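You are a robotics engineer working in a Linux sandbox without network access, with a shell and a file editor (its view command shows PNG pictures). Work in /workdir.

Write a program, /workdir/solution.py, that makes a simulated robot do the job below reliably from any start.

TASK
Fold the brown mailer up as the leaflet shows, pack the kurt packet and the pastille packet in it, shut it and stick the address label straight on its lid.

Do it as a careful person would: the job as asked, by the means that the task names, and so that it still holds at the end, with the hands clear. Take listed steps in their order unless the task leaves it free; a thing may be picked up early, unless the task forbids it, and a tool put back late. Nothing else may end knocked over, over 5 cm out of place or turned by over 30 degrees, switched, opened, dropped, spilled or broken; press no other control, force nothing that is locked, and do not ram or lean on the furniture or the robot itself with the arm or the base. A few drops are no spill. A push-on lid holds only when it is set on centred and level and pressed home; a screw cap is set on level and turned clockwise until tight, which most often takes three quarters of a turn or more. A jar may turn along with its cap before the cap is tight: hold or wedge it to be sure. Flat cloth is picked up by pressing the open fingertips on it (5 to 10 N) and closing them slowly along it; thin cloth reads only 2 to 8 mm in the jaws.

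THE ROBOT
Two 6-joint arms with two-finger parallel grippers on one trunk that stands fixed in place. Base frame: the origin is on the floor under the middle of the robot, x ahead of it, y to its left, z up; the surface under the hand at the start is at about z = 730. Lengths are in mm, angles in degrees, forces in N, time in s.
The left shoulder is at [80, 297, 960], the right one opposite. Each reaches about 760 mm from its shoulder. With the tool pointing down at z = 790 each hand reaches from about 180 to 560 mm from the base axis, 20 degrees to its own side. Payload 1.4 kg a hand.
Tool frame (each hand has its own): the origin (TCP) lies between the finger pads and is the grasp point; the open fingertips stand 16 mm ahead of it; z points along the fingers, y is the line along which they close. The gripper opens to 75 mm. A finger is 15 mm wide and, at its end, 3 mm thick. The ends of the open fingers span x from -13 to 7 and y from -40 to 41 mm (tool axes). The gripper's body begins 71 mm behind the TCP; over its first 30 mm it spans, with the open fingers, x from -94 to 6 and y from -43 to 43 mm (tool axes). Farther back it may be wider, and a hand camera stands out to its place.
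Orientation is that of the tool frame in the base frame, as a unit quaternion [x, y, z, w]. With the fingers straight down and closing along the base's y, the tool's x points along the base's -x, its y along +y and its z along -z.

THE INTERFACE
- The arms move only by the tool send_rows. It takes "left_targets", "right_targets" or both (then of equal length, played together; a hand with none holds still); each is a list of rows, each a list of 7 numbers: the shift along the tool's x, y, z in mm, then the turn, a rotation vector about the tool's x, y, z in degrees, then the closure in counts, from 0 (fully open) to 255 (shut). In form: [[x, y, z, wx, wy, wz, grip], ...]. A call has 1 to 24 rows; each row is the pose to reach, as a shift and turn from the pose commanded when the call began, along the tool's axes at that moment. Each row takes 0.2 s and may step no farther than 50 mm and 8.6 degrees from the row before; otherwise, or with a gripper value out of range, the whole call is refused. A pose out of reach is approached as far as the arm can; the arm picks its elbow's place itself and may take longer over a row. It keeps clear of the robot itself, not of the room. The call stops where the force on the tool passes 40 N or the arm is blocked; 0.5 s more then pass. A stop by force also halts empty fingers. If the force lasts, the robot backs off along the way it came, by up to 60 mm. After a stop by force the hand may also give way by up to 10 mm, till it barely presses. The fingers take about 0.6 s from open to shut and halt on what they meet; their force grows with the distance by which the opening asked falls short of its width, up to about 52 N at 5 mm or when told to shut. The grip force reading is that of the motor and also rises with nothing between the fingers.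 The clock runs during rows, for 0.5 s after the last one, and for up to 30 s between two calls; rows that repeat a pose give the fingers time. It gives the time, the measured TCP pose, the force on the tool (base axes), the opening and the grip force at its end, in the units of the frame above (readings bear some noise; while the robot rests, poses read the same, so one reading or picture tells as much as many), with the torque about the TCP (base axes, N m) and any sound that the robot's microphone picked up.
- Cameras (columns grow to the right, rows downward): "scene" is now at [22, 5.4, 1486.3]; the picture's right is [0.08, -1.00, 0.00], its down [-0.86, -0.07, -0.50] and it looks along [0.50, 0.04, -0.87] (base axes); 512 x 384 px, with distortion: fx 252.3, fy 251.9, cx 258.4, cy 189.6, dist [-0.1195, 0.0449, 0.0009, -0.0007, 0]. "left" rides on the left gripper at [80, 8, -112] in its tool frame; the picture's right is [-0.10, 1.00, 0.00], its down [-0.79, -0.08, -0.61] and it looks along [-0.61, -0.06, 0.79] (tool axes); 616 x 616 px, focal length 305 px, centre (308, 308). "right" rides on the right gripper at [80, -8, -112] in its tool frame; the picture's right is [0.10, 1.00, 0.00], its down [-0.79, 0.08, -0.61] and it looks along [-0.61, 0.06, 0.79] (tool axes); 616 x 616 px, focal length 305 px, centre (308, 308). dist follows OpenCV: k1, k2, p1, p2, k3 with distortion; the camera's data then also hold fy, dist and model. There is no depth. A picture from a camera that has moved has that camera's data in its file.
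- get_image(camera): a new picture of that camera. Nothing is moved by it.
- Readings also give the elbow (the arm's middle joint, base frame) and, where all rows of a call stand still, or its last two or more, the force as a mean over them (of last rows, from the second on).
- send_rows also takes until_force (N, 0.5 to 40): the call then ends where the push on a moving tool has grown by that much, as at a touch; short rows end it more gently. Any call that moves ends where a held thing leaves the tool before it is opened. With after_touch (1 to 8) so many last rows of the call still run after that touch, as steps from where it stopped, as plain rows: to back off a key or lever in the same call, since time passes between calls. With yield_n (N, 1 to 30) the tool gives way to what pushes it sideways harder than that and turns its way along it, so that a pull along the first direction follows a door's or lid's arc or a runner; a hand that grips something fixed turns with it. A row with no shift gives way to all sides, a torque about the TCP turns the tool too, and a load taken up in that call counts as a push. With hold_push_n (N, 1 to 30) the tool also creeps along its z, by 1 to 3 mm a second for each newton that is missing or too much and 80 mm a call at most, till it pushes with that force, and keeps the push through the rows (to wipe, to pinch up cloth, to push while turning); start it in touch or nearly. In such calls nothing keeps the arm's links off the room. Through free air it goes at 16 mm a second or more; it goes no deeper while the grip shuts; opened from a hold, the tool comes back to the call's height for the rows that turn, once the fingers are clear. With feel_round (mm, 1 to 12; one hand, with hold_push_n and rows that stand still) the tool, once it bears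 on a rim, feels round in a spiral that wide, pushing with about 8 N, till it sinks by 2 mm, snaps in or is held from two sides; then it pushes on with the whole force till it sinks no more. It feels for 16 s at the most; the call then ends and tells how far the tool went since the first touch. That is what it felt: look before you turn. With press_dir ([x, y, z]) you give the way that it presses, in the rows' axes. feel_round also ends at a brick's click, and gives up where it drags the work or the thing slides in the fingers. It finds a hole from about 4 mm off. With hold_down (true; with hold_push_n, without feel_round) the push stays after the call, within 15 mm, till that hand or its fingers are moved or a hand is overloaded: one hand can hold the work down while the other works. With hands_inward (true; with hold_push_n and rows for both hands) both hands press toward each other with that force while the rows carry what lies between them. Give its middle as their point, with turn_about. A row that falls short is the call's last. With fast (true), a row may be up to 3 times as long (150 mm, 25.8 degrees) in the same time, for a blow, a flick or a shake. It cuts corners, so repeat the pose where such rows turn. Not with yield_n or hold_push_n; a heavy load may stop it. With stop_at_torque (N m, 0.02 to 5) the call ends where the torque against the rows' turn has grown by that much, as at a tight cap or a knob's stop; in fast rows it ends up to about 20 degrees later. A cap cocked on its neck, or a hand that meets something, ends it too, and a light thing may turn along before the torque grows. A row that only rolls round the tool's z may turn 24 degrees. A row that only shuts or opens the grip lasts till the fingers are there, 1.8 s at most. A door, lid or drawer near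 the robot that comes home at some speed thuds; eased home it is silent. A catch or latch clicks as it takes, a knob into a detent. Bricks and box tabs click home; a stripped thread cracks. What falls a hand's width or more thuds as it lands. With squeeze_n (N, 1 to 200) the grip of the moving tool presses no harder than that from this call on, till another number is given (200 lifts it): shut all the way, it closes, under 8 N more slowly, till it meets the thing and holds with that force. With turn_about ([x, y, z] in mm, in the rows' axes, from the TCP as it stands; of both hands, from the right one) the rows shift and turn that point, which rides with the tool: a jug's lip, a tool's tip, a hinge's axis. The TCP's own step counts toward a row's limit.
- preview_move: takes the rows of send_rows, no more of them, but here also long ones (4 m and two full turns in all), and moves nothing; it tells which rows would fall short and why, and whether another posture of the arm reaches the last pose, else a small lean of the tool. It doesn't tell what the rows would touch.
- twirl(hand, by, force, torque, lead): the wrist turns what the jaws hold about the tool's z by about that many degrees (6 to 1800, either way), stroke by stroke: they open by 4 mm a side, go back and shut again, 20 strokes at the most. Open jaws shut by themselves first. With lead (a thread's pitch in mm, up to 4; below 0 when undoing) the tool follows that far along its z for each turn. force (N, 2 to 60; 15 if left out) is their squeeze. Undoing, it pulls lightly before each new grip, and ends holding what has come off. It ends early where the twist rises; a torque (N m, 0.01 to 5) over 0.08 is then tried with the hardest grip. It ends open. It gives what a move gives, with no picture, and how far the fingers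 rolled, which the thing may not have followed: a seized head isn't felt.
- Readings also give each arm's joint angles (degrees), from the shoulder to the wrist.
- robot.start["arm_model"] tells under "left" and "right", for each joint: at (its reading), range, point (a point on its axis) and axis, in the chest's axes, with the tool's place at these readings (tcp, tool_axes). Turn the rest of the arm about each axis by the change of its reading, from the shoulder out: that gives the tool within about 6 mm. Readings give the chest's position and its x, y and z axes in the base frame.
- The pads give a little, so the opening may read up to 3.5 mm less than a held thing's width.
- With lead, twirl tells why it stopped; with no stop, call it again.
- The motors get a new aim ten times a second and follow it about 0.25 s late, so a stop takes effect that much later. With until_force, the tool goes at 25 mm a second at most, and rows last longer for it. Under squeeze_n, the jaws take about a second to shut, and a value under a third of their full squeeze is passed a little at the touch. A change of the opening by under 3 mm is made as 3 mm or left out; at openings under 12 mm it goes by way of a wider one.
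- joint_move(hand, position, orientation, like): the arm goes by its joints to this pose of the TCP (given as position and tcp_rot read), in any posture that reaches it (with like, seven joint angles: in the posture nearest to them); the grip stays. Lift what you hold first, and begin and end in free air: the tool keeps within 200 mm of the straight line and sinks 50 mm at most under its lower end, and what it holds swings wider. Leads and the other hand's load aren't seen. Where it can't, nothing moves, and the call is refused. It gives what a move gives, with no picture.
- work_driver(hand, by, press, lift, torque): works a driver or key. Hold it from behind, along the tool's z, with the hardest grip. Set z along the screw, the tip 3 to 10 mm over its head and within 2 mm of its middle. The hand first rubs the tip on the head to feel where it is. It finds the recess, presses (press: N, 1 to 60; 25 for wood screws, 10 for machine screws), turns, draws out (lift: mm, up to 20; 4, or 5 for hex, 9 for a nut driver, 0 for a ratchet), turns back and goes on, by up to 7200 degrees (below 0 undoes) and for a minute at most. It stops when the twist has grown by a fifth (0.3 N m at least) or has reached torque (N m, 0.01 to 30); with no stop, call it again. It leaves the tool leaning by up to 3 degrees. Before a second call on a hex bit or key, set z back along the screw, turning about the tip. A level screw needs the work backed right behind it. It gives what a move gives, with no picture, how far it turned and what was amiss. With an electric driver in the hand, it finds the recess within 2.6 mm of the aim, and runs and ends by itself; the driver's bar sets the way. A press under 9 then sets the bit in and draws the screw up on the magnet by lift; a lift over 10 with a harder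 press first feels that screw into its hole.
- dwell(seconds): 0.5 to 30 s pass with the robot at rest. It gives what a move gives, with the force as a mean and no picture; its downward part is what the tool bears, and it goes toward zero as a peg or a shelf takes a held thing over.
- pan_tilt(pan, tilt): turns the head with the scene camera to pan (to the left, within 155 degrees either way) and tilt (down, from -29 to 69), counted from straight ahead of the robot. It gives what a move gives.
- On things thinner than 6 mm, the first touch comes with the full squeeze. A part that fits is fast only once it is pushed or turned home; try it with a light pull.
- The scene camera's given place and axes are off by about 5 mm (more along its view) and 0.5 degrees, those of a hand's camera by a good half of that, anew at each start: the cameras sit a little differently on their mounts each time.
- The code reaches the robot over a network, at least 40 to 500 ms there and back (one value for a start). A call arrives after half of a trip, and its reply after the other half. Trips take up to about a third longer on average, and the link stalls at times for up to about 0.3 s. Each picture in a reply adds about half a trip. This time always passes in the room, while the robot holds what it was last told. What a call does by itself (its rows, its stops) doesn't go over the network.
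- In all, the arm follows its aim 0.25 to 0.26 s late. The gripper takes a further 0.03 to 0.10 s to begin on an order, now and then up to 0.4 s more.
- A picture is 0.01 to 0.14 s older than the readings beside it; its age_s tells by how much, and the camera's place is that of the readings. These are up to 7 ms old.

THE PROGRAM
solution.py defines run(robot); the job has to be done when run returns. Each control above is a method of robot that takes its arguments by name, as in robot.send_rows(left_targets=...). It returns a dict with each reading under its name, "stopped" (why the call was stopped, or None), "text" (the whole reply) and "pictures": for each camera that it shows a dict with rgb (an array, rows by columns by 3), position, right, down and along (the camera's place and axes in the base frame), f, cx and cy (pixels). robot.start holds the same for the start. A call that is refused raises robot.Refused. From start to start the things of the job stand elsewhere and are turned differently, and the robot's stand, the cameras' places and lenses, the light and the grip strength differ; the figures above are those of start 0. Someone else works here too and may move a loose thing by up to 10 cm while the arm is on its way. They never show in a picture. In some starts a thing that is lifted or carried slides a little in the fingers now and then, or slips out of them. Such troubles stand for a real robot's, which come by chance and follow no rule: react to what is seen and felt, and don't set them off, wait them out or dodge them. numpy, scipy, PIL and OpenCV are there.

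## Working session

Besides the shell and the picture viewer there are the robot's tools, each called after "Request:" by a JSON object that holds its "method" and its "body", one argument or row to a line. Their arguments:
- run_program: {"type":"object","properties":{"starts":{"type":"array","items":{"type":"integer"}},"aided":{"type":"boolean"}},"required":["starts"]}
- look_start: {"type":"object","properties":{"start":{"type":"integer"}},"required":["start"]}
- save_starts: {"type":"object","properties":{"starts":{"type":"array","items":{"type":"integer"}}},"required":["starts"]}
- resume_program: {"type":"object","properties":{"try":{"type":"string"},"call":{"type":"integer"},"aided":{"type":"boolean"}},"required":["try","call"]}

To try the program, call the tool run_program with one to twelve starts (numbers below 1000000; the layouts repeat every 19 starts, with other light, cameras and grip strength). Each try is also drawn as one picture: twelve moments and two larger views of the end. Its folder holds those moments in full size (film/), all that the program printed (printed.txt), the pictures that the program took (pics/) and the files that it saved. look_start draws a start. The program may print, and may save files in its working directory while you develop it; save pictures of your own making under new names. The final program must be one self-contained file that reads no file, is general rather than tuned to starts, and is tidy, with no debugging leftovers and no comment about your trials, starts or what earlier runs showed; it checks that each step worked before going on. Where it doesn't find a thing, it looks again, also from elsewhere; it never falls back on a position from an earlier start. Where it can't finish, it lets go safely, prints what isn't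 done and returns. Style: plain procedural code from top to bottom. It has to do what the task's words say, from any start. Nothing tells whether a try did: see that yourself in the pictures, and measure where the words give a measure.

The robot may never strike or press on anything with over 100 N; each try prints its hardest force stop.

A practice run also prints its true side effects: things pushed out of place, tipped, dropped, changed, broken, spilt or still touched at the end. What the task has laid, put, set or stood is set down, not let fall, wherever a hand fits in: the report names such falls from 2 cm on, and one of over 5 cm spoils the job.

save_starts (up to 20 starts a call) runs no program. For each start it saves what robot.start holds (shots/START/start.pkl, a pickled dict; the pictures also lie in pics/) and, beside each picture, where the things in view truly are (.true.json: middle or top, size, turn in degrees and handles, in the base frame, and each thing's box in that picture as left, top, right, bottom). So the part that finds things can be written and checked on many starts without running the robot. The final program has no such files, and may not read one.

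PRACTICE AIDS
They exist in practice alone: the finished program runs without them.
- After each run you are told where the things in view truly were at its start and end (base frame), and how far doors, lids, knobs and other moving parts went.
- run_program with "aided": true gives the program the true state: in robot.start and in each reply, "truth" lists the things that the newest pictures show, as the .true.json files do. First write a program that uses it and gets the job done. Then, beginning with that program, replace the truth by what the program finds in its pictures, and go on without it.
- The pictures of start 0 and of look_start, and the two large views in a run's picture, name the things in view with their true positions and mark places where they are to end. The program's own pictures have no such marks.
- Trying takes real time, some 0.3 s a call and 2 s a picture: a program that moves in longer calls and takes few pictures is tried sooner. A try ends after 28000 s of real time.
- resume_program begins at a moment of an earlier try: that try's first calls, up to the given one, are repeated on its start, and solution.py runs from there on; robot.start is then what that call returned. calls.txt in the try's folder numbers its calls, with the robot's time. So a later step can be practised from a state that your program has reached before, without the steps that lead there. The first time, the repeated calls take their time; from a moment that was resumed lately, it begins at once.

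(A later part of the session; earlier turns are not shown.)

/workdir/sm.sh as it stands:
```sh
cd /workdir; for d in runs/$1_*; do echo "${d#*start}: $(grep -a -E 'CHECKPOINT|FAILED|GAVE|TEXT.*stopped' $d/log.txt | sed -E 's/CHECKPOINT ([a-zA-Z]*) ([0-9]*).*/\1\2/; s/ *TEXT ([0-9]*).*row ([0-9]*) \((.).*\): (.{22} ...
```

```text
truly, at the end (base frame, mm): brown mailer middle [409.0, -171.0, 731.0], turned -108.0 degrees; brown mailer inside top [413.0, -172.0, 733.0], turned -108.0 degrees; pastille packet middle [685.0, 240.0, 739.0], turned 7.0 degrees; address label middle [534.0, -424.0, 805.0], turned -60.0 degrees; brown mailer left front ear middle [393.0, -64.0, 770.0], turned to 86.2 degrees (shut 90.0, open 0.0); brown mailer right front ear middle [332.0, -248.0, 770.0], turned to 85.9 degrees (shut 90.0, open 0.0); brown mailer left wall top middle [458.0, -21.0, 762.0], turned to -16.4 degrees (shut 90.0, open 0.0); brown mailer left back ear middle [500.0, -99.0, 773.0], turned to 85.8 degrees (shut 90.0, open 0.0); brown mailer left outer wall middle [448.0, -51.0, 746.0], turned to 28.0 degrees (shut 90.0, open 0.0); brown mailer right wall top middle [361.0, -317.0, 768.0], turned to 0.4 degrees (shut 90.0, open 0.0); brown mailer right inner wall middle [352.0, -344.0, 788.0], turned to 0.5 degrees (shut 90.0, open 0.0); brown mailer right outer wall middle [370.0, -290.0, 749.0], turned to 33.5 degrees (shut 90.0, open 0.0); brown mailer right back ear middle [439.0, -285.0, 773.0], turned to 82.5 degrees (shut 90.0, open 0.0); brown mailer left inner wall middle [468.0, 9.0, 751.0], turned to -33.6 degrees (shut 90.0, open 0.0); brown mailer front wall middle [337.0, -147.0, 760.0], turned to 67.9 degrees (shut 90.0, open 0.0); brown mailer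 left lid wing middle [587.0, -113.0, 824.0], turned to -1.3 degrees (shut 90.0, open 0.0)
truly, parts that move: brown mailer lid turns from 90 (shut) to 0 (open) degrees: -0 at the start, -0.8 to 23.9 on the way, 0.3 at the end; brown mailer right lid wing turns from 90 (shut) to 0 (open) degrees: 0 at the start, 0 to 1.3 on the way, 0.9 at the end; brown mailer back wall turns from 90 (shut) to 0 (open) degrees: -0 at the start, -0 to 92.1 on the way, 91 at the end; brown mailer tuck flap turns from 90 (shut) to 0 (open) degrees: -0 at the start, -1.3 to 6.3 on the way, -1.1 at the end; brown mailer right back ear turns from 90 (shut) to 0 (open) degrees: 0 at the start, 0 to 100.4 on the way, 82.5 at the end; brown mailer right inner wall turns from 90 (shut) to 0 (open) degrees: 0 at the start, 0 to 1.4 on the way, 0.5 at the end; brown mailer right wall top turns from 90 (shut) to 0 (open) degrees: 0 at the start, 0 to 1.3 on the way, 0.4 at the end; brown mailer left lid wing turns from 90 (shut) to 0 (open) degrees: 0 at the start, -1.8 to 1.4 on the way, -1.3 at the end

start 238: the program ran to its end; ended at 395 s after 206 calls; force stops 0; side effects: none; picture: runs/070_start238/film.png
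truly, at the start (base frame, mm): brown mailer middle [356.0, 103.0, 731.0], turned -91.0 degrees; kurt packet middle [402.0, 444.0, 740.0], turned -34.0 degrees; brown mailer inside top [360.0, 103.0, 733.0], turned -91.0 degrees; pastille packet middle [514.0, 293.0, 739.0], turned 78.0 degrees; address label middle [439.0, -247.0, 805.0], turned -73.0 degrees; brown mailer right front ear middle [259.0, -19.0, 731.0], turned to -0.0 degrees (shut 90.0, open 0.0); brown mailer right outer wall middle [353.0, -27.0, 731.0], turned to 0.0 degrees (shut 90.0, open 0.0); brown mailer right wall top middle [352.0, -62.0, 731.0], turned to 0.0 degrees (shut 90.0, open 0.0); brown mailer right inner wall middle [351.0, -96.0, 731.0], turned to 0.0 degrees (shut 90.0, open 0.0); brown mailer left wall top middle [359.0, 268.0, 731.0], turned to 0.0 degrees (shut 90.0, open 0.0); brown mailer left inner wall middle [360.0, 302.0, 731.0], turned to 0.0 degrees (shut 90.0, open 0.0); brown mailer left outer wall middle [359.0, 233.0, 731.0], turned to 0.0 degrees (shut 90.0, open 0.0); brown mailer front wall middle [260.0, 105.0, 731.0], turned to 0.0 degrees (shut 90.0, open 0.0); brown mailer left front ear middle [264.0, 228.0, 731.0], turned to -0.0 degrees (shut 90.0, open 0.0); brown mailer left back ear middle [453.0, 224.0, 731.0], turned to 0.0 degrees (shut 90.0, open 0.0); brown mailer right back ear middle [447.0, -23.0, 731.0], turned to 0.0 degrees (shut 90.0, open 0.0)
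truly, at the end (base frame, mm): brown mailer middle [439.0, 203.0, 732.0], turned -97.0 degrees; kurt packet middle [395.0, 508.0, 740.0], turned -65.0 degrees; brown mailer inside top [443.0, 202.0, 733.0], turned -97.0 degrees; pastille packet middle [511.0, 493.0, 739.0], turned 90.0 degrees; address label middle [439.0, -247.0, 805.0], turned -73.0 degrees; brown mailer right inner wall middle [413.0, 5.0, 732.0], turned to -0.0 degrees (shut 90.0, open 0.0); brown mailer right front ear middle [353.0, 93.0, 764.0], turned to 29.6 degrees (shut 90.0, open 0.0); brown mailer right wall top middle [418.0, 39.0, 732.0], turned to -0.0 degrees (shut 90.0, open 0.0); brown mailer left inner wall middle [465.0, 400.0, 732.0], turned to 0.0 degrees (shut 90.0, open 0.0); brown mailer left front ear middle [373.0, 336.0, 755.0], turned to -0.7 degrees (shut 90.0, open 0.0); brown mailer left wall top middle [461.0, 366.0, 732.0], turned to 0.1 degrees (shut 90.0, open 0.0); brown mailer right outer wall middle [422.0, 74.0, 732.0], turned to 0.0 degrees (shut 90.0, open 0.0); brown mailer right back ear middle [501.0, 97.0, 772.0], turned to 87.2 degrees (shut 90.0, open 0.0); brown mailer left outer wall middle [456.0, 331.0, 732.0], turned to 0.1 degrees (shut 90.0, open 0.0); brown mailer left back ear middle [544.0, 313.0, 747.0], turned to 0.2 degrees (shut 90.0, open 0.0); brown mailer right lid wing middle [596.0, 71.0, 797.0], turned to 0.3 degrees (shut 90.0, open 0.0)
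truly, parts that move: brown mailer right front ear turns from 90 (shut) to 0 (open) degrees: -0 at the start, -0.7 to 40 on the way, 29.6 at the end; brown mailer right outer wall turns from 90 (shut) to 0 (open) degrees: 0 at the start, -0.2 to 0.4 on the way, 0 at the end; brown mailer right wall top turns from 90 (shut) to 0 (open) degrees: 0 at the start, -0.1 to 0.1 on the way, -0 at the end; brown mailer right inner wall turns from 90 (shut) to 0 (open) degrees: 0 at the start, 0 to 0 on the way, -0 at the end; brown mailer left wall top turns from 90 (shut) to 0 (open) degrees: 0 at the start, 0 to 0.3 on the way, 0.1 at the end; brown mailer left inner wall turns from 90 (shut) to 0 (open) degrees: 0 at the start, 0 to 0.1 on the way, 0 at the end; brown mailer left outer wall turns from 90 (shut) to 0 (open) degrees: 0 at the start, 0 to 1.2 on the way, 0.1 at the end; brown mailer front wall turns from 90 (shut) to 0 (open) degrees: 0 at the start, 0 to 93.8 on the way, 52.4 at the end

start 240: the program ran to its end; ended at 452 s after 246 calls; force stops 0; side effects: kp box front is still touched; picture: runs/070_start240/film.png
truly, at the start (base frame, mm): brown mailer middle [427.0, 150.0, 731.0], turned -168.0 degrees; kurt packet middle [365.0, 518.0, 740.0], turned 108.0 degrees; brown mailer inside top [428.0, 146.0, 733.0], turned -168.0 degrees; pastille packet middle [348.0, 385.0, 739.0], turned -83.0 degrees; address label middle [418.0, -325.0, 805.0], turned -64.0 degrees; brown mailer right front ear middle [286.0, 216.0, 731.0], turned to -0.0 degrees (shut 90.0, open 0.0); brown mailer front wall middle [407.0, 243.0, 731.0], turned to 0.0 degrees (shut 90.0, open 0.0); brown mailer right back ear middle [326.0,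 31.0, 731.0], turned to 0.0 degrees (shut 90.0, open 0.0); brown mailer right lid wing middle [360.0, -60.0, 731.0], turned to 0.0 degrees (shut 90.0, open 0.0); brown mailer right outer wall middle [300.0, 122.0, 731.0], turned to 0.0 degrees (shut 90.0, open 0.0); brown mailer right wall top middle [266.0, 115.0, 731.0], turned to 0.0 degrees (shut 90.0, open 0.0); brown mailer right inner wall middle [233.0, 107.0, 731.0], turned to 0.0 degrees (shut 90.0, open 0.0); brown mailer back wall middle [448.0, 56.0, 731.0], turned to -0.0 degrees (shut 90.0, open 0.0); brown mailer lid middle [467.0, -36.0, 731.0], turned to -0.0 degrees (shut 90.0, open 0.0); brown mailer left front ear middle [528.0, 268.0, 731.0], turned to -0.0 degrees (shut 90.0, open 0.0); brown mailer tuck flap middle [487.0, -124.0, 731.0], turned to -0.0 degrees (shut 90.0, open 0.0)
truly, at the end (base frame, mm): brown mailer middle [518.0, -34.0, 758.0], turned -117.0 degrees; kurt packet middle [365.0, 518.0, 740.0], turned 108.0 degrees; brown mailer inside top [522.0, -36.0, 758.0], turned -117.0 degrees; pastille packet middle [458.0, 427.0, 739.0], turned -100.0 degrees; brown mailer left front ear middle [536.0, 66.0, 815.0], turned to 86.1 degrees (shut 90.0, open 0.0); brown mailer front wall middle [467.0, -8.0, 817.0], turned to 65.9 degrees (shut 90.0, open 0.0); brown mailer right front ear middle [449.0, -108.0, 815.0], turned to 85.8 degrees (shut 90.0, open 0.0); brown mailer left outer wall middle [581.0, 69.0, 779.0], turned to 46.0 degrees (shut 90.0, open 0.0); brown mailer left wall top middle [600.0, 88.0, 799.0], turned to -46.6 degrees (shut 90.0, open 0.0); brown mailer left inner wall middle [606.0, 116.0, 782.0], turned to -37.0 degrees (shut 90.0, open 0.0); brown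 mailer left back ear middle [634.0, 17.0, 766.0], turned to 85.3 degrees (shut 90.0, open 0.0); brown mailer right outer wall middle [471.0, -147.0, 777.0], turned to 40.7 degrees (shut 90.0, open 0.0); brown mailer right wall top middle [468.0, -175.0, 798.0], turned to 0.7 degrees (shut 90.0, open 0.0); brown mailer right inner wall middle [465.0, -202.0, 819.0], turned to 0.7 degrees (shut 90.0, open 0.0); brown mailer back wall middle [598.0, -74.0, 738.0], turned to 38.0 degrees (shut 90.0, open 0.0); brown mailer right back ear middle [547.0, -158.0, 766.0], turned to 84.0 degrees (shut 90.0, open 0.0)
truly, parts that move: brown mailer right front ear turns from 90 (shut) to 0 (open) degrees: -0 at the start, -1.2 to 92.9 on the way, 85.8 at the end; brown mailer front wall turns from 90 (shut) to 0 (open) degrees: 0 at the start, 0 to 93.2 on the way, 65.9 at the end; brown mailer right back ear turns from 90 (shut) to 0 (open) degrees: 0 at the start, 0 to 93 on the way, 84 at the end; brown mailer right lid wing turns from 90 (shut) to 0 (open) degrees: 0 at the start, 0 to 0.3 on the way, 0.2 at the end; brown mailer right outer wall turns from 90 (shut) to 0 (open) degrees: 0 at the start, -0.2 to 41.5 on the way, 40.7 at the end; brown mailer right wall top turns from 90 (shut) to 0 (open) degrees: 0 at the start, -0.1 to 1.3 on the way, 0.7 at the end; brown mailer right inner wall turns from 90 (shut) to 0 (open) degrees: 0 at the start, -0.1 to 1.4 on the way, 0.7 at the end; brown mailer back wall turns from 90 (shut) to 0 (open) degrees: -0 at the start, -0 to 92.1 on the way, 38 at the end

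start 241: the program ran to its end; ended at 603 s after 342 calls; force stops 0; side effects: none; picture: runs/070_start241/film.png
truly, at the start (base frame, mm): brown mailer middle [391.0, -179.0, 731.0], turned 32.0 degrees; kurt packet middle [415.0, 165.0, 740.0], turned 116.0 degrees; brown mailer inside top [389.0, -176.0, 733.0], turned 32.0 degrees; pastille packet middle [408.0, 401.0, 739.0], turned 174.0 degrees; address label middle [277.0, -508.0, 805.0], turned -86.0 degrees; label feeder middle [310.0, -506.0, 767.0], turned -86.0 degrees; brown mailer left front ear middle [337.0, -325.0, 731.0], turned to -0.0 degrees (shut 90.0, open 0.0); brown mailer left inner wall middle [223.0, -286.0, 731.0], turned to 0.0 degrees (shut 90.0, open 0.0); brown mailer left wall top middle [252.0, -267.0, 731.0], turned to 0.0 degrees (shut 90.0, open 0.0); brown mailer left outer wall middle [281.0, -249.0, 731.0], turned to 0.0 degrees (shut 90.0, open 0.0); brown mailer front wall middle [442.0, -259.0, 731.0], turned to 0.0 degrees (shut 90.0, open 0.0); brown mailer left back ear middle [236.0, -166.0, 731.0], turned to 0.0 degrees (shut 90.0, open 0.0); brown mailer tuck flap middle [241.0, 57.0, 731.0], turned to -0.0 degrees (shut 90.0, open 0.0); brown mailer right lid wing middle [382.0, 41.0, 731.0], turned to 0.0 degrees (shut 90.0, open 0.0)
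truly, at the end (base frame, mm): brown mailer middle [507.0, 48.0, 731.0], turned -68.0 degrees; kurt packet middle [495.0, 73.0, 743.0], turned 111.0 degrees; brown mailer inside top [510.0, 49.0, 733.0], turned -68.0 degrees; pastille packet middle [526.0, 14.0, 742.0], turned 112.0 degrees; address label middle [277.0, -508.0, 805.0], turned -86.0 degrees; brown mailer lid middle [545.0, 63.0, 853.0], turned to 19.8 degrees (shut 90.0, open 0.0); brown mailer left lid wing middle [490.0, 145.0, 847.0], turned to 66.9 degrees (shut 90.0, open 0.0); brown mailer back wall middle [566.0, 71.0, 763.0], turned to 90.6 degrees (shut 90.0, open 0.0); brown mailer left wall top middle [471.0, 136.0, 795.0], turned to 87.5 degrees (shut 90.0, open 0.0); brown mailer tuck flap middle [500.0, 45.0, 918.0], turned to 56.5 degrees (shut 90.0, open 0.0); brown mailer left inner wall middle [473.0, 132.0, 764.0], turned to 91.8 degrees (shut 90.0, open 0.0); brown mailer left outer wall middle [470.0, 139.0, 763.0], turned to 89.5 degrees (shut 90.0, open 0.0); brown mailer right lid wing middle [566.0, -38.0, 848.0], turned to 52.6 degrees (shut 90.0, open 0.0); brown mailer right wall top middle [542.0, -41.0, 794.0], turned to 91.3 degrees (shut 90.0, open 0.0); brown mailer front wall middle [448.0, 24.0, 763.0], turned to 90.6 degrees (shut 90.0, open 0.0); brown mailer right inner wall middle [540.0, -37.0, 763.0], turned to 88.1 degrees (shut 90.0, open 0.0)
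truly, parts that move: brown mailer left front ear turns from 90 (shut) to 0 (open) degrees: -0 at the start, -1.2 to 90 on the way, 89.6 at the end; brown mailer left inner wall turns from 90 (shut) to 0 (open) degrees: 0 at the start, 0 to 108.6 on the way, 91.8 at the end; brown mailer left wall top turns from 90 (shut) to 0 (open) degrees: 0 at the start, -0.1 to 92 on the way, 87.5 at the end; brown mailer left outer wall turns from 90 (shut) to 0 (open) degrees: 0 at the start, -0.2 to 90.4 on the way, 89.5 at the end; brown mailer front wall turns from 90 (shut) to 0 (open) degrees: 0 at the start, 0 to 93.5 on the way, 90.6 at the end; brown mailer left back ear turns from 90 (shut) to 0 (open) degrees: 0 at the start, 0 to 90 on the way, 89.6 at the end; brown mailer tuck flap turns from 90 (shut) to 0 (open) degrees: -0 at the start, -2.6 to 68.2 on the way, 56.5 at the end; brown mailer right lid wing turns from 90 (shut) to 0 (open) degrees: 0 at the start, -1.3 to 96.2 on the way, 52.6 at the end
```

```bash
cd /workdir; sh sm.sh 070
```

```text
228: ready102 front156 back186 carry204 sideR248 shift263 sideL307 STOP341l ! an arm met something ! lock lockL387 ! the right hand missed its grip ! lock STOP441r ! an arm met something ! lock lockR480 pack530 wings561 shut595 STOP647l ! stage an arm met something GAVE UP the label was not found 701.5 None 
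229: ready136 front189 back218 carry236 sideR279 shift294 sideL337 lockL379 STOP399r ! an arm met something ! lock lockR438 STOP452l STOP472l pack502 wings532 shut566 label629 clear632 
230: ready188 front246 back280 carry300 sideR349 shift366 sideL415 ! the left hand missed its grip ! lock STOP468l GAVE UP it found no way there; nothing moved 472.2 None 
232: ready116 front170 back199 carry217 sideR262 shift276 sideL320 lockL362 STOP382r ! an arm met something ! lock STOP411r ! an arm met something lockR416 GAVE UP it found no way there; nothing moved 463.0 None 
233: ready115 front168 back197 carry215 ! {right front ear: 13, right back ear: 84} sideR275 shift289 sideL332 ! the left hand missed its grip ! lock ! the left hand missed its grip ! lock ! the left hand missed its grip ! lock ! the left hand missed its grip ! lock GAVE UP a side wall would not lock 477.0 None 
234: ready165 front219 back248 carry266 sideR309 shift323 sideL366 lockL408 STOP427r ! an arm met something ! lock lockR465 pack512 wings543 ! {lid: 72, tuck: 43} ! an arm met something ! {tuck: 42} ! {tuck: 34} ! {tuck: 34} GAVE UP the tuck stays straight 626.2 None 
235: ready128 front185 back216 carry235 sideR282 shift297 sideL344 ! the left hand missed its grip ! lock ! the front wall was missed ! lock ! the front wall was missed ! lock STOP459r   TEXT 463.8 [stopped (right hand): the force on the tool passed its limit at 40 N (the readings are from after the stop); the commanded pose is now the measured one] GAVE UP it found no way there; nothing moved 463.8 stopped (right hand): the force on the tool passed its limit at 40 N (the readings are from after the stop); the commanded pose is now the measured one 
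236: STOP54l ready198 front253 back284 carry302 sideR348 shift363 sideL409 ! the left hand missed its grip ! lock STOP478l ! an arm met something GAVE UP the mailer is not where or as it should be 491.2 None 
237: ready134 front226 back256 carry275 sideR320 shift335 sideL380 ! the left hand missed its grip ! lock ! the left hand missed its grip ! lock ! the left hand missed its grip ! lock ! the left hand missed its grip ! lock GAVE UP a side wall would not lock 531.4 None 
238: ready219 front274 back308 carry329 ! {right front ear: 18, right back ear: 88} ! {right front ear: 15, right back ear: 89} ! {right front ear: 20, right back ear: 89} GAVE UP an ear stays out 393.6 None 
240: ready184 front240 back272 carry291 sideR337 shift353 sideL400 ! the left hand missed its grip ! lock GAVE UP it found no way there; nothing moved 452.0 None 
241: ready103 front177 back207 carry226 sideR271 shift285 sideL330 lockL373 STOP394r ! an arm met something ! lock STOP416r ! an arm met something ! lock STOP438r ! an arm met something ! lock lockR479 pack529 wings561 ! an arm met something ! {tuck: 25} ! {tuck: 43} ! {tuck: 41} GAVE UP the tuck stays straight 602.4 None 
```

```bash
cd /workdir; grep -a "TEXT" runs/070_start*/log.txt | grep -av "heard: click" | sed 's/runs.070_start//; s/.log.txt: *TEXT//; s/the commanded pose is now the measured one//; s/, approached as far as the arm can//;s/(the readings are from after the stop)//' | cut -c1-200; for n in 230 233 235 236 237 240 229 241; do echo == $n; grep -a -A5 "CHECKPOINT sideL" runs/070_start$n/log.txt | tail -5 | cut -c1-170; done
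```

```text
228 341.2 ['stopped in row 8 (left hand): the force on the tool passed its limit at 44 N ; ']
228 441.5 ['stopped in row 13 (right hand): the held thing left the tool; ']
228 647.3 ['stopped in row 4 (left hand): the force on the tool passed its limit at 40 N ; ']
229 399.7 ['stopped in row 15 (right hand): the held thing left the tool; ']
229 452.8 ['stopped in row 5 (left hand): the held thing left the tool; ']
229 472.2 ['stopped in row 5 (left hand): the held thing left the tool; ']
230 107.0 ["left hand out of reach: row 14 (row 14: the arm would meet the robot's body; short by 5.0 mm and 1.0 degrees)"]
230 108.6 ["left hand out of reach: row 4 (row 4: the arm would meet the robot's body; short by 11.0 mm and 0.0 degrees)"]
230 467.2 ['left hand out of reach: row 13 (row 13: the arm would meet the other arm; short by 10.0 mm and 1.0 degrees)', 'right hand out of reach, approached as far as the arm can: row 13 (row 13: th
230 468.8 ['stopped in row 4 (left hand): the arm was blocked (hand on the other arm); ']
232 382.6 ['stopped in row 15 (right hand): the held thing left the tool; ']
232 411.5 ['stopped in row 1 (right hand): the force on the tool passed its limit at 44 N ; ']
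232 461.2 ['left hand out of reach: row 17 (row 17: the arm would meet the other arm; short by 10.0 mm and 0.0 degrees)']
234 427.3 ['stopped in row 13 (right hand): the held thing left the tool; ']
234 581.3 ['right hand out of reach: row 1 (row 1: joint 5 at its end (1 is at the shoulder); short by 17.0 mm and 2.0 degrees)']
235 459.7 ['stopped in row 3 (right hand): the force on the tool passed its limit at 40 N ; ']
235 463.8 ['stopped (right hand): the force on the tool passed its limit at 40 N ; ']
236 54.7 ['stopped in row 7 (left hand): the force on the tool passed its limit at 40 N ; ']
236 279.4 ['the left forearm leant on something, up to 7 N']
236 478.5 ['stopped in row 7 (left hand): the force on the tool passed its limit at 44 N ; ']
240 448.5 ['left hand out of reach: row 11 (row 11: the arm would meet the other arm; short by 38.0 mm and 4.0 degrees)']
240 450.1 ['left hand out of reach: row 4 (row 4: the arm would meet the other arm; short by 15.0 mm and 2.0 degrees)']
241 394.1 ['stopped in row 14 (right hand): the held thing left the tool; ']
241 416.0 ['stopped in row 16 (right hand): the held thing left the tool; ']
241 438.7 ['stopped in row 1 (right hand): the held thing left the tool; ']
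241 570.2 ['right hand out of reach: row 5 (row 5: the arm would meet the other arm; short by 16.0 mm and 1.0 degrees)']
== 230
    {feR86, F67, oR37, beR86, feL86, B42, oL38}
    held t436.2 l aim[-73 -59  97] off[ 4 10  6] w50 box [-1  0  1] -1 B92 F92
     roll l t443.4 o77.4 t-7.8 i-8.5 F88.0 B88.0 tab x145.0 z125.0 tip [-141   21   64] tilt -31 w52.0 g0 boxtilt 0 z -763 -763 -1.0
     roll l t446.9 o38.6 t-41.9 i-12.4 F92.1 B92.0 tab x215.4 z23.2 tip [-198   13   71] tilt 18 w44.5 g0 boxtilt 2 z 2.0 3.0 -763
     roll l t449.3 o90.4 t-70.1 i-95.2 F88.0 B88.0 tab x120.8 z5.8 tip [-152    9    4] tilt 6 w0.0 g40 boxtilt 3 z -763 -763 0.0
== 233
    {feR87, F68, oR36, beR82, feL86, oL39, B37}
    held t351.1 l aim[-73 -59  97] off[4 9 6] w50 box [4 3 1] -1 B92 F92
     roll l t357.8 o77.5 t-8.5 i-8.1 F88.0 B88.0 tab x145.1 z124.9 tip [-142   18   61] tilt -33 w51.6 g0 boxtilt 0 z -763 -763 0.0
     roll l t361.4 o39.8 t-41.5 i-14.9 F92.1 B92.1 tab x214.3 z23.4 tip [-200   15   68] tilt 18 w40.8 g0 boxtilt 2 z 2.0 3.0 -763
     roll l t363.6 o90.4 t-101.8 i-60.4 F88.0 B88.0 tab x124.4 z3.0 tip [-155   -3    1] tilt 7 w0.0 g41 boxtilt 3 z -763 -763 0.0
== 235
    {feR86, F68, oR38, beR85, feL87, oL39, B38}
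    held t363.4 l aim[-73 -59  97] off[3 9 6] w50 box [-2  2  1] -0 B92 F68
     roll l t370.3 o74.7 t-5.0 i-5.9 F88.0 B88.0 tab x145.2 z125.6 tip [-133   20   54] tilt -36 w51.8 g0 boxtilt 0 z -763 -763 -1.0
     roll l t373.6 o90.8 t28.5 i7.4 F88.0 B88.0 tab x56.1 z121.4 tip [-129   15   40] tilt 5 w42.3 g0 boxtilt 3 z -763 -763 0.0
     roll l t375.9 o90.7 t32.5 i9.6 F88.0 B88.0 tab x50.6 z116.8 tip [-124   21   24] tilt 1 w0.0 g39 boxtilt 3 z -763 -763 0.0
== 236
    {feR86, F68, oR38, beR86, feL86, oL40, B44, beL84}
    held t428.1 l aim[-73 -59  97] off[6 8 7] w50 box [ 5 -1  1] -2 B92 F71 oL39
     roll l t435.0 o90.4 t23.7 i15.9 F88.0 B88.0 tab x54.2 z119.4 tip [-100   20   66] tilt -39 w53.0 g0 boxtilt 0 z -763 -763 0.0
     roll l t438.3 o90.4 t20.4 i91.5 F88.0 B91.1 tab x36.7 z47.0 tip [-78  27  57] tilt 0 w42.8 g0 boxtilt 1 z -763 2.0 0.0
     roll l t440.6 o90.8 t10.0 i106.3 F88.0 B91.1 tab x39.7 z42.5 tip [-91  27  59] tilt 2 w22.1 g58 boxtilt 1 z -763 2.0 0.0
== 237
    {feR86, F68, oR38, beR82, feL86, oL38, B38}
    held t399.5 l aim[-73 -59  97] off[5 9 6] w50 box [11  0  1] -3 B92 F69
     roll l t406.3 o77.2 t-8.0 i-8.1 F88.0 B88.0 tab x145.2 z124.9 tip [-142   13   50] tilt -35 w52.0 g0 boxtilt 0 z -763 -763 -1.0
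     roll l t410.1 o87.9 t-33.1 i-12.2 F70.3 B91.6 tab x151.1 z113.0 tip [-211    8   67] tilt 17 w40.8 g0 boxtilt 2 z 1.0 4.0 0.0
     roll l t412.3 o90.6 t-47.3 i-87.3 F88.0 B91.0 tab x148.2 z25.3 tip [-159   12   13] tilt 6 w0.0 g39 boxtilt 4 z -763 10.0 1.0
== 240
    {feR86, F68, oR37, beR84, feL86, oL38, B37}
    held t419.9 l aim[-73 -59  97] off[ 9 10  9] w50 box [0 4 1] 0 B92 F92
     roll l t426.9 o77.3 t-8.1 i-8.1 F88.0 B88.0 tab x145.1 z124.9 tip [-137   17   58] tilt -34 w54.0 g0 boxtilt 0 z -763 -763 1.0
     roll l t430.2 o39.2 t-34.3 i-12.8 F92.1 B92.0 tab x216.7 z33.1 tip [-199   14   73] tilt 17 w44.8 g0 boxtilt 1 z 2.0 2.0 -763
     roll l t432.5 o90.4 t-91.5 i-66.5 F88.0 B88.0 tab x128.9 z5.8 tip [-153    1    2] tilt 7 w0.0 g40 boxtilt 3 z -763 -763 0.0
== 229
    {feR86, F68, oR37, beR84, feL86, oL39, B38}
    held t356.3 l aim[-73 -59  97] off[7 9 8] w50 box [4 1 1] -0 B86 F92 oL38
     roll l t362.5 o90.4 t42.9 i12.5 F88.0 B88.0 tab x40.6 z105.2 tip [-85  19  69] tilt -44 w53.4 g0 boxtilt 0 z -763 -763 0.0
     roll l t365.7 o87.7 t82.5 i61.2 F88.0 B85.2 tab x54.3 z16.2 tip [-81  16  31] tilt -0 w40.9 g1 boxtilt 1 z -763 1.0 0.0
     roll l t367.9 o90.3 t68.7 i111.4 F88.0 B88.0 tab x91.8 z3.7 tip [-98  15  16] tilt 0 w8.4 g58 boxtilt 1 z -763 -763 0.0
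== 241
    {feR86, F68, oR37, beR85, feL86, oL39, B39, beL86}
    held t349.6 l aim[-73 -59  97] off[ 6 10  9] w50 box [5 4 1] -1 B86 F92 oL39
     roll l t356.4 o90.4 t40.5 i13.1 F88.0 B88.0 tab x42.0 z107.0 tip [-88  18  71] tilt -42 w53.1 g1 boxtilt 0 z -763 -763 0.0
     roll l t359.6 o87.6 t84.0 i55.7 F88.0 B85.0 tab x51.0 z18.9 tip [-83  15  33] tilt -0 w43.2 g0 boxtilt 0 z -763 0.0 0.0
     roll l t361.9 o90.3 t71.5 i108.6 F88.0 B84.6 tab x91.7 z3.4 tip [-99  10  16] tilt 1 w8.4 g51 boxtilt 0 z -763 0.0 0.0
```

```bash
cd /workdir; ls; wc -l src/*.py; cat exp.py; cat mk.sh sm.sh tr.sh lg.sh
```

```text
__pycache__
ck
ed.py
exp.py
exp_steps.py
exp_sweep.py
exp_trial.py
geo.py
kin.py
lg.sh
lib0.py
lib1.py
mk.sh
mocks.sh
mont.py
pics
plot.py
runs
shots
sm.sh
solution.py
src
start0
tr.sh
v
vis.py
   422 src/a_arm.py
    84 src/b_model.py
   166 src/c_see.py
   180 src/d_calib.py
   173 src/dev.py
   108 src/e_things.py
   309 src/f_drag.py
   422 src/g_fold.py
   214 src/h_pack.py
   101 src/i_label.py
   134 src/j_run.py
  2313 total

NAMES='ready front back carry sideR shift sideL lockL lockR pack wings shut label clear'.split()
STEPS=[(n,f) for n,(_,f) in zip(NAMES,STAGES)]
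TRACE={}
SPLIT=[0,9,-6,99]
STOP={}
def work():
    for k,(name,f) in enumerate(STEPS):
        if k<getattr(S,'stage',0): continue
        S.trace=TRACE.get(name,0);S.only=None
        do(f);S.stage=k+1;checkpoint(name);say('   ',str(angles()).replace("'",'').replace(': ',''))
        if STOP.get(start_no())==name: return
def run(robot):
    begin(robot);restore(robot)
    try: work()
    except (GiveUp,robot.Refused) as e: say('GAVE UP',e,S.last['time_s'],S.last.get('stopped'))
cd /workdir; cat src/[a-y]_*.py src/dev.py ${1:-exp.py} > solution.py; python3 -m py_compile solution.py
cd /workdir; for d in runs/$1_*; do echo "${d#*start}: $(grep -a -E 'CHECKPOINT|FAILED|GAVE|TEXT.*stopped' $d/log.txt | sed -E 's/CHECKPOINT ([a-zA-Z]*) ([0-9]*).*/\1\2/; s/ *TEXT ([0-9]*).*row ([0-9]*) \((.).*\): (.{22}).*/STOP\1\3/; s/ *FAILED/!/' | tr -d "'" | tr '\n' ' ')"; done
# tr.sh RUN_START from to : trace and log lines between times
d=/workdir/runs/$1; awk -v a=$2 -v b=$3 '$1>=a && $1<=b' $d/trace.txt | grep -v " look " | sed 's/,73[12],/,/;s/,0 / /;s/ box / b/' | cut -c1-${4:-200}
cut -c1-${2:-190} $(ls -d runs/*start$1 | tail -1)/log.txt | sed 's/  */ /g; s/\[ /[/g'
```

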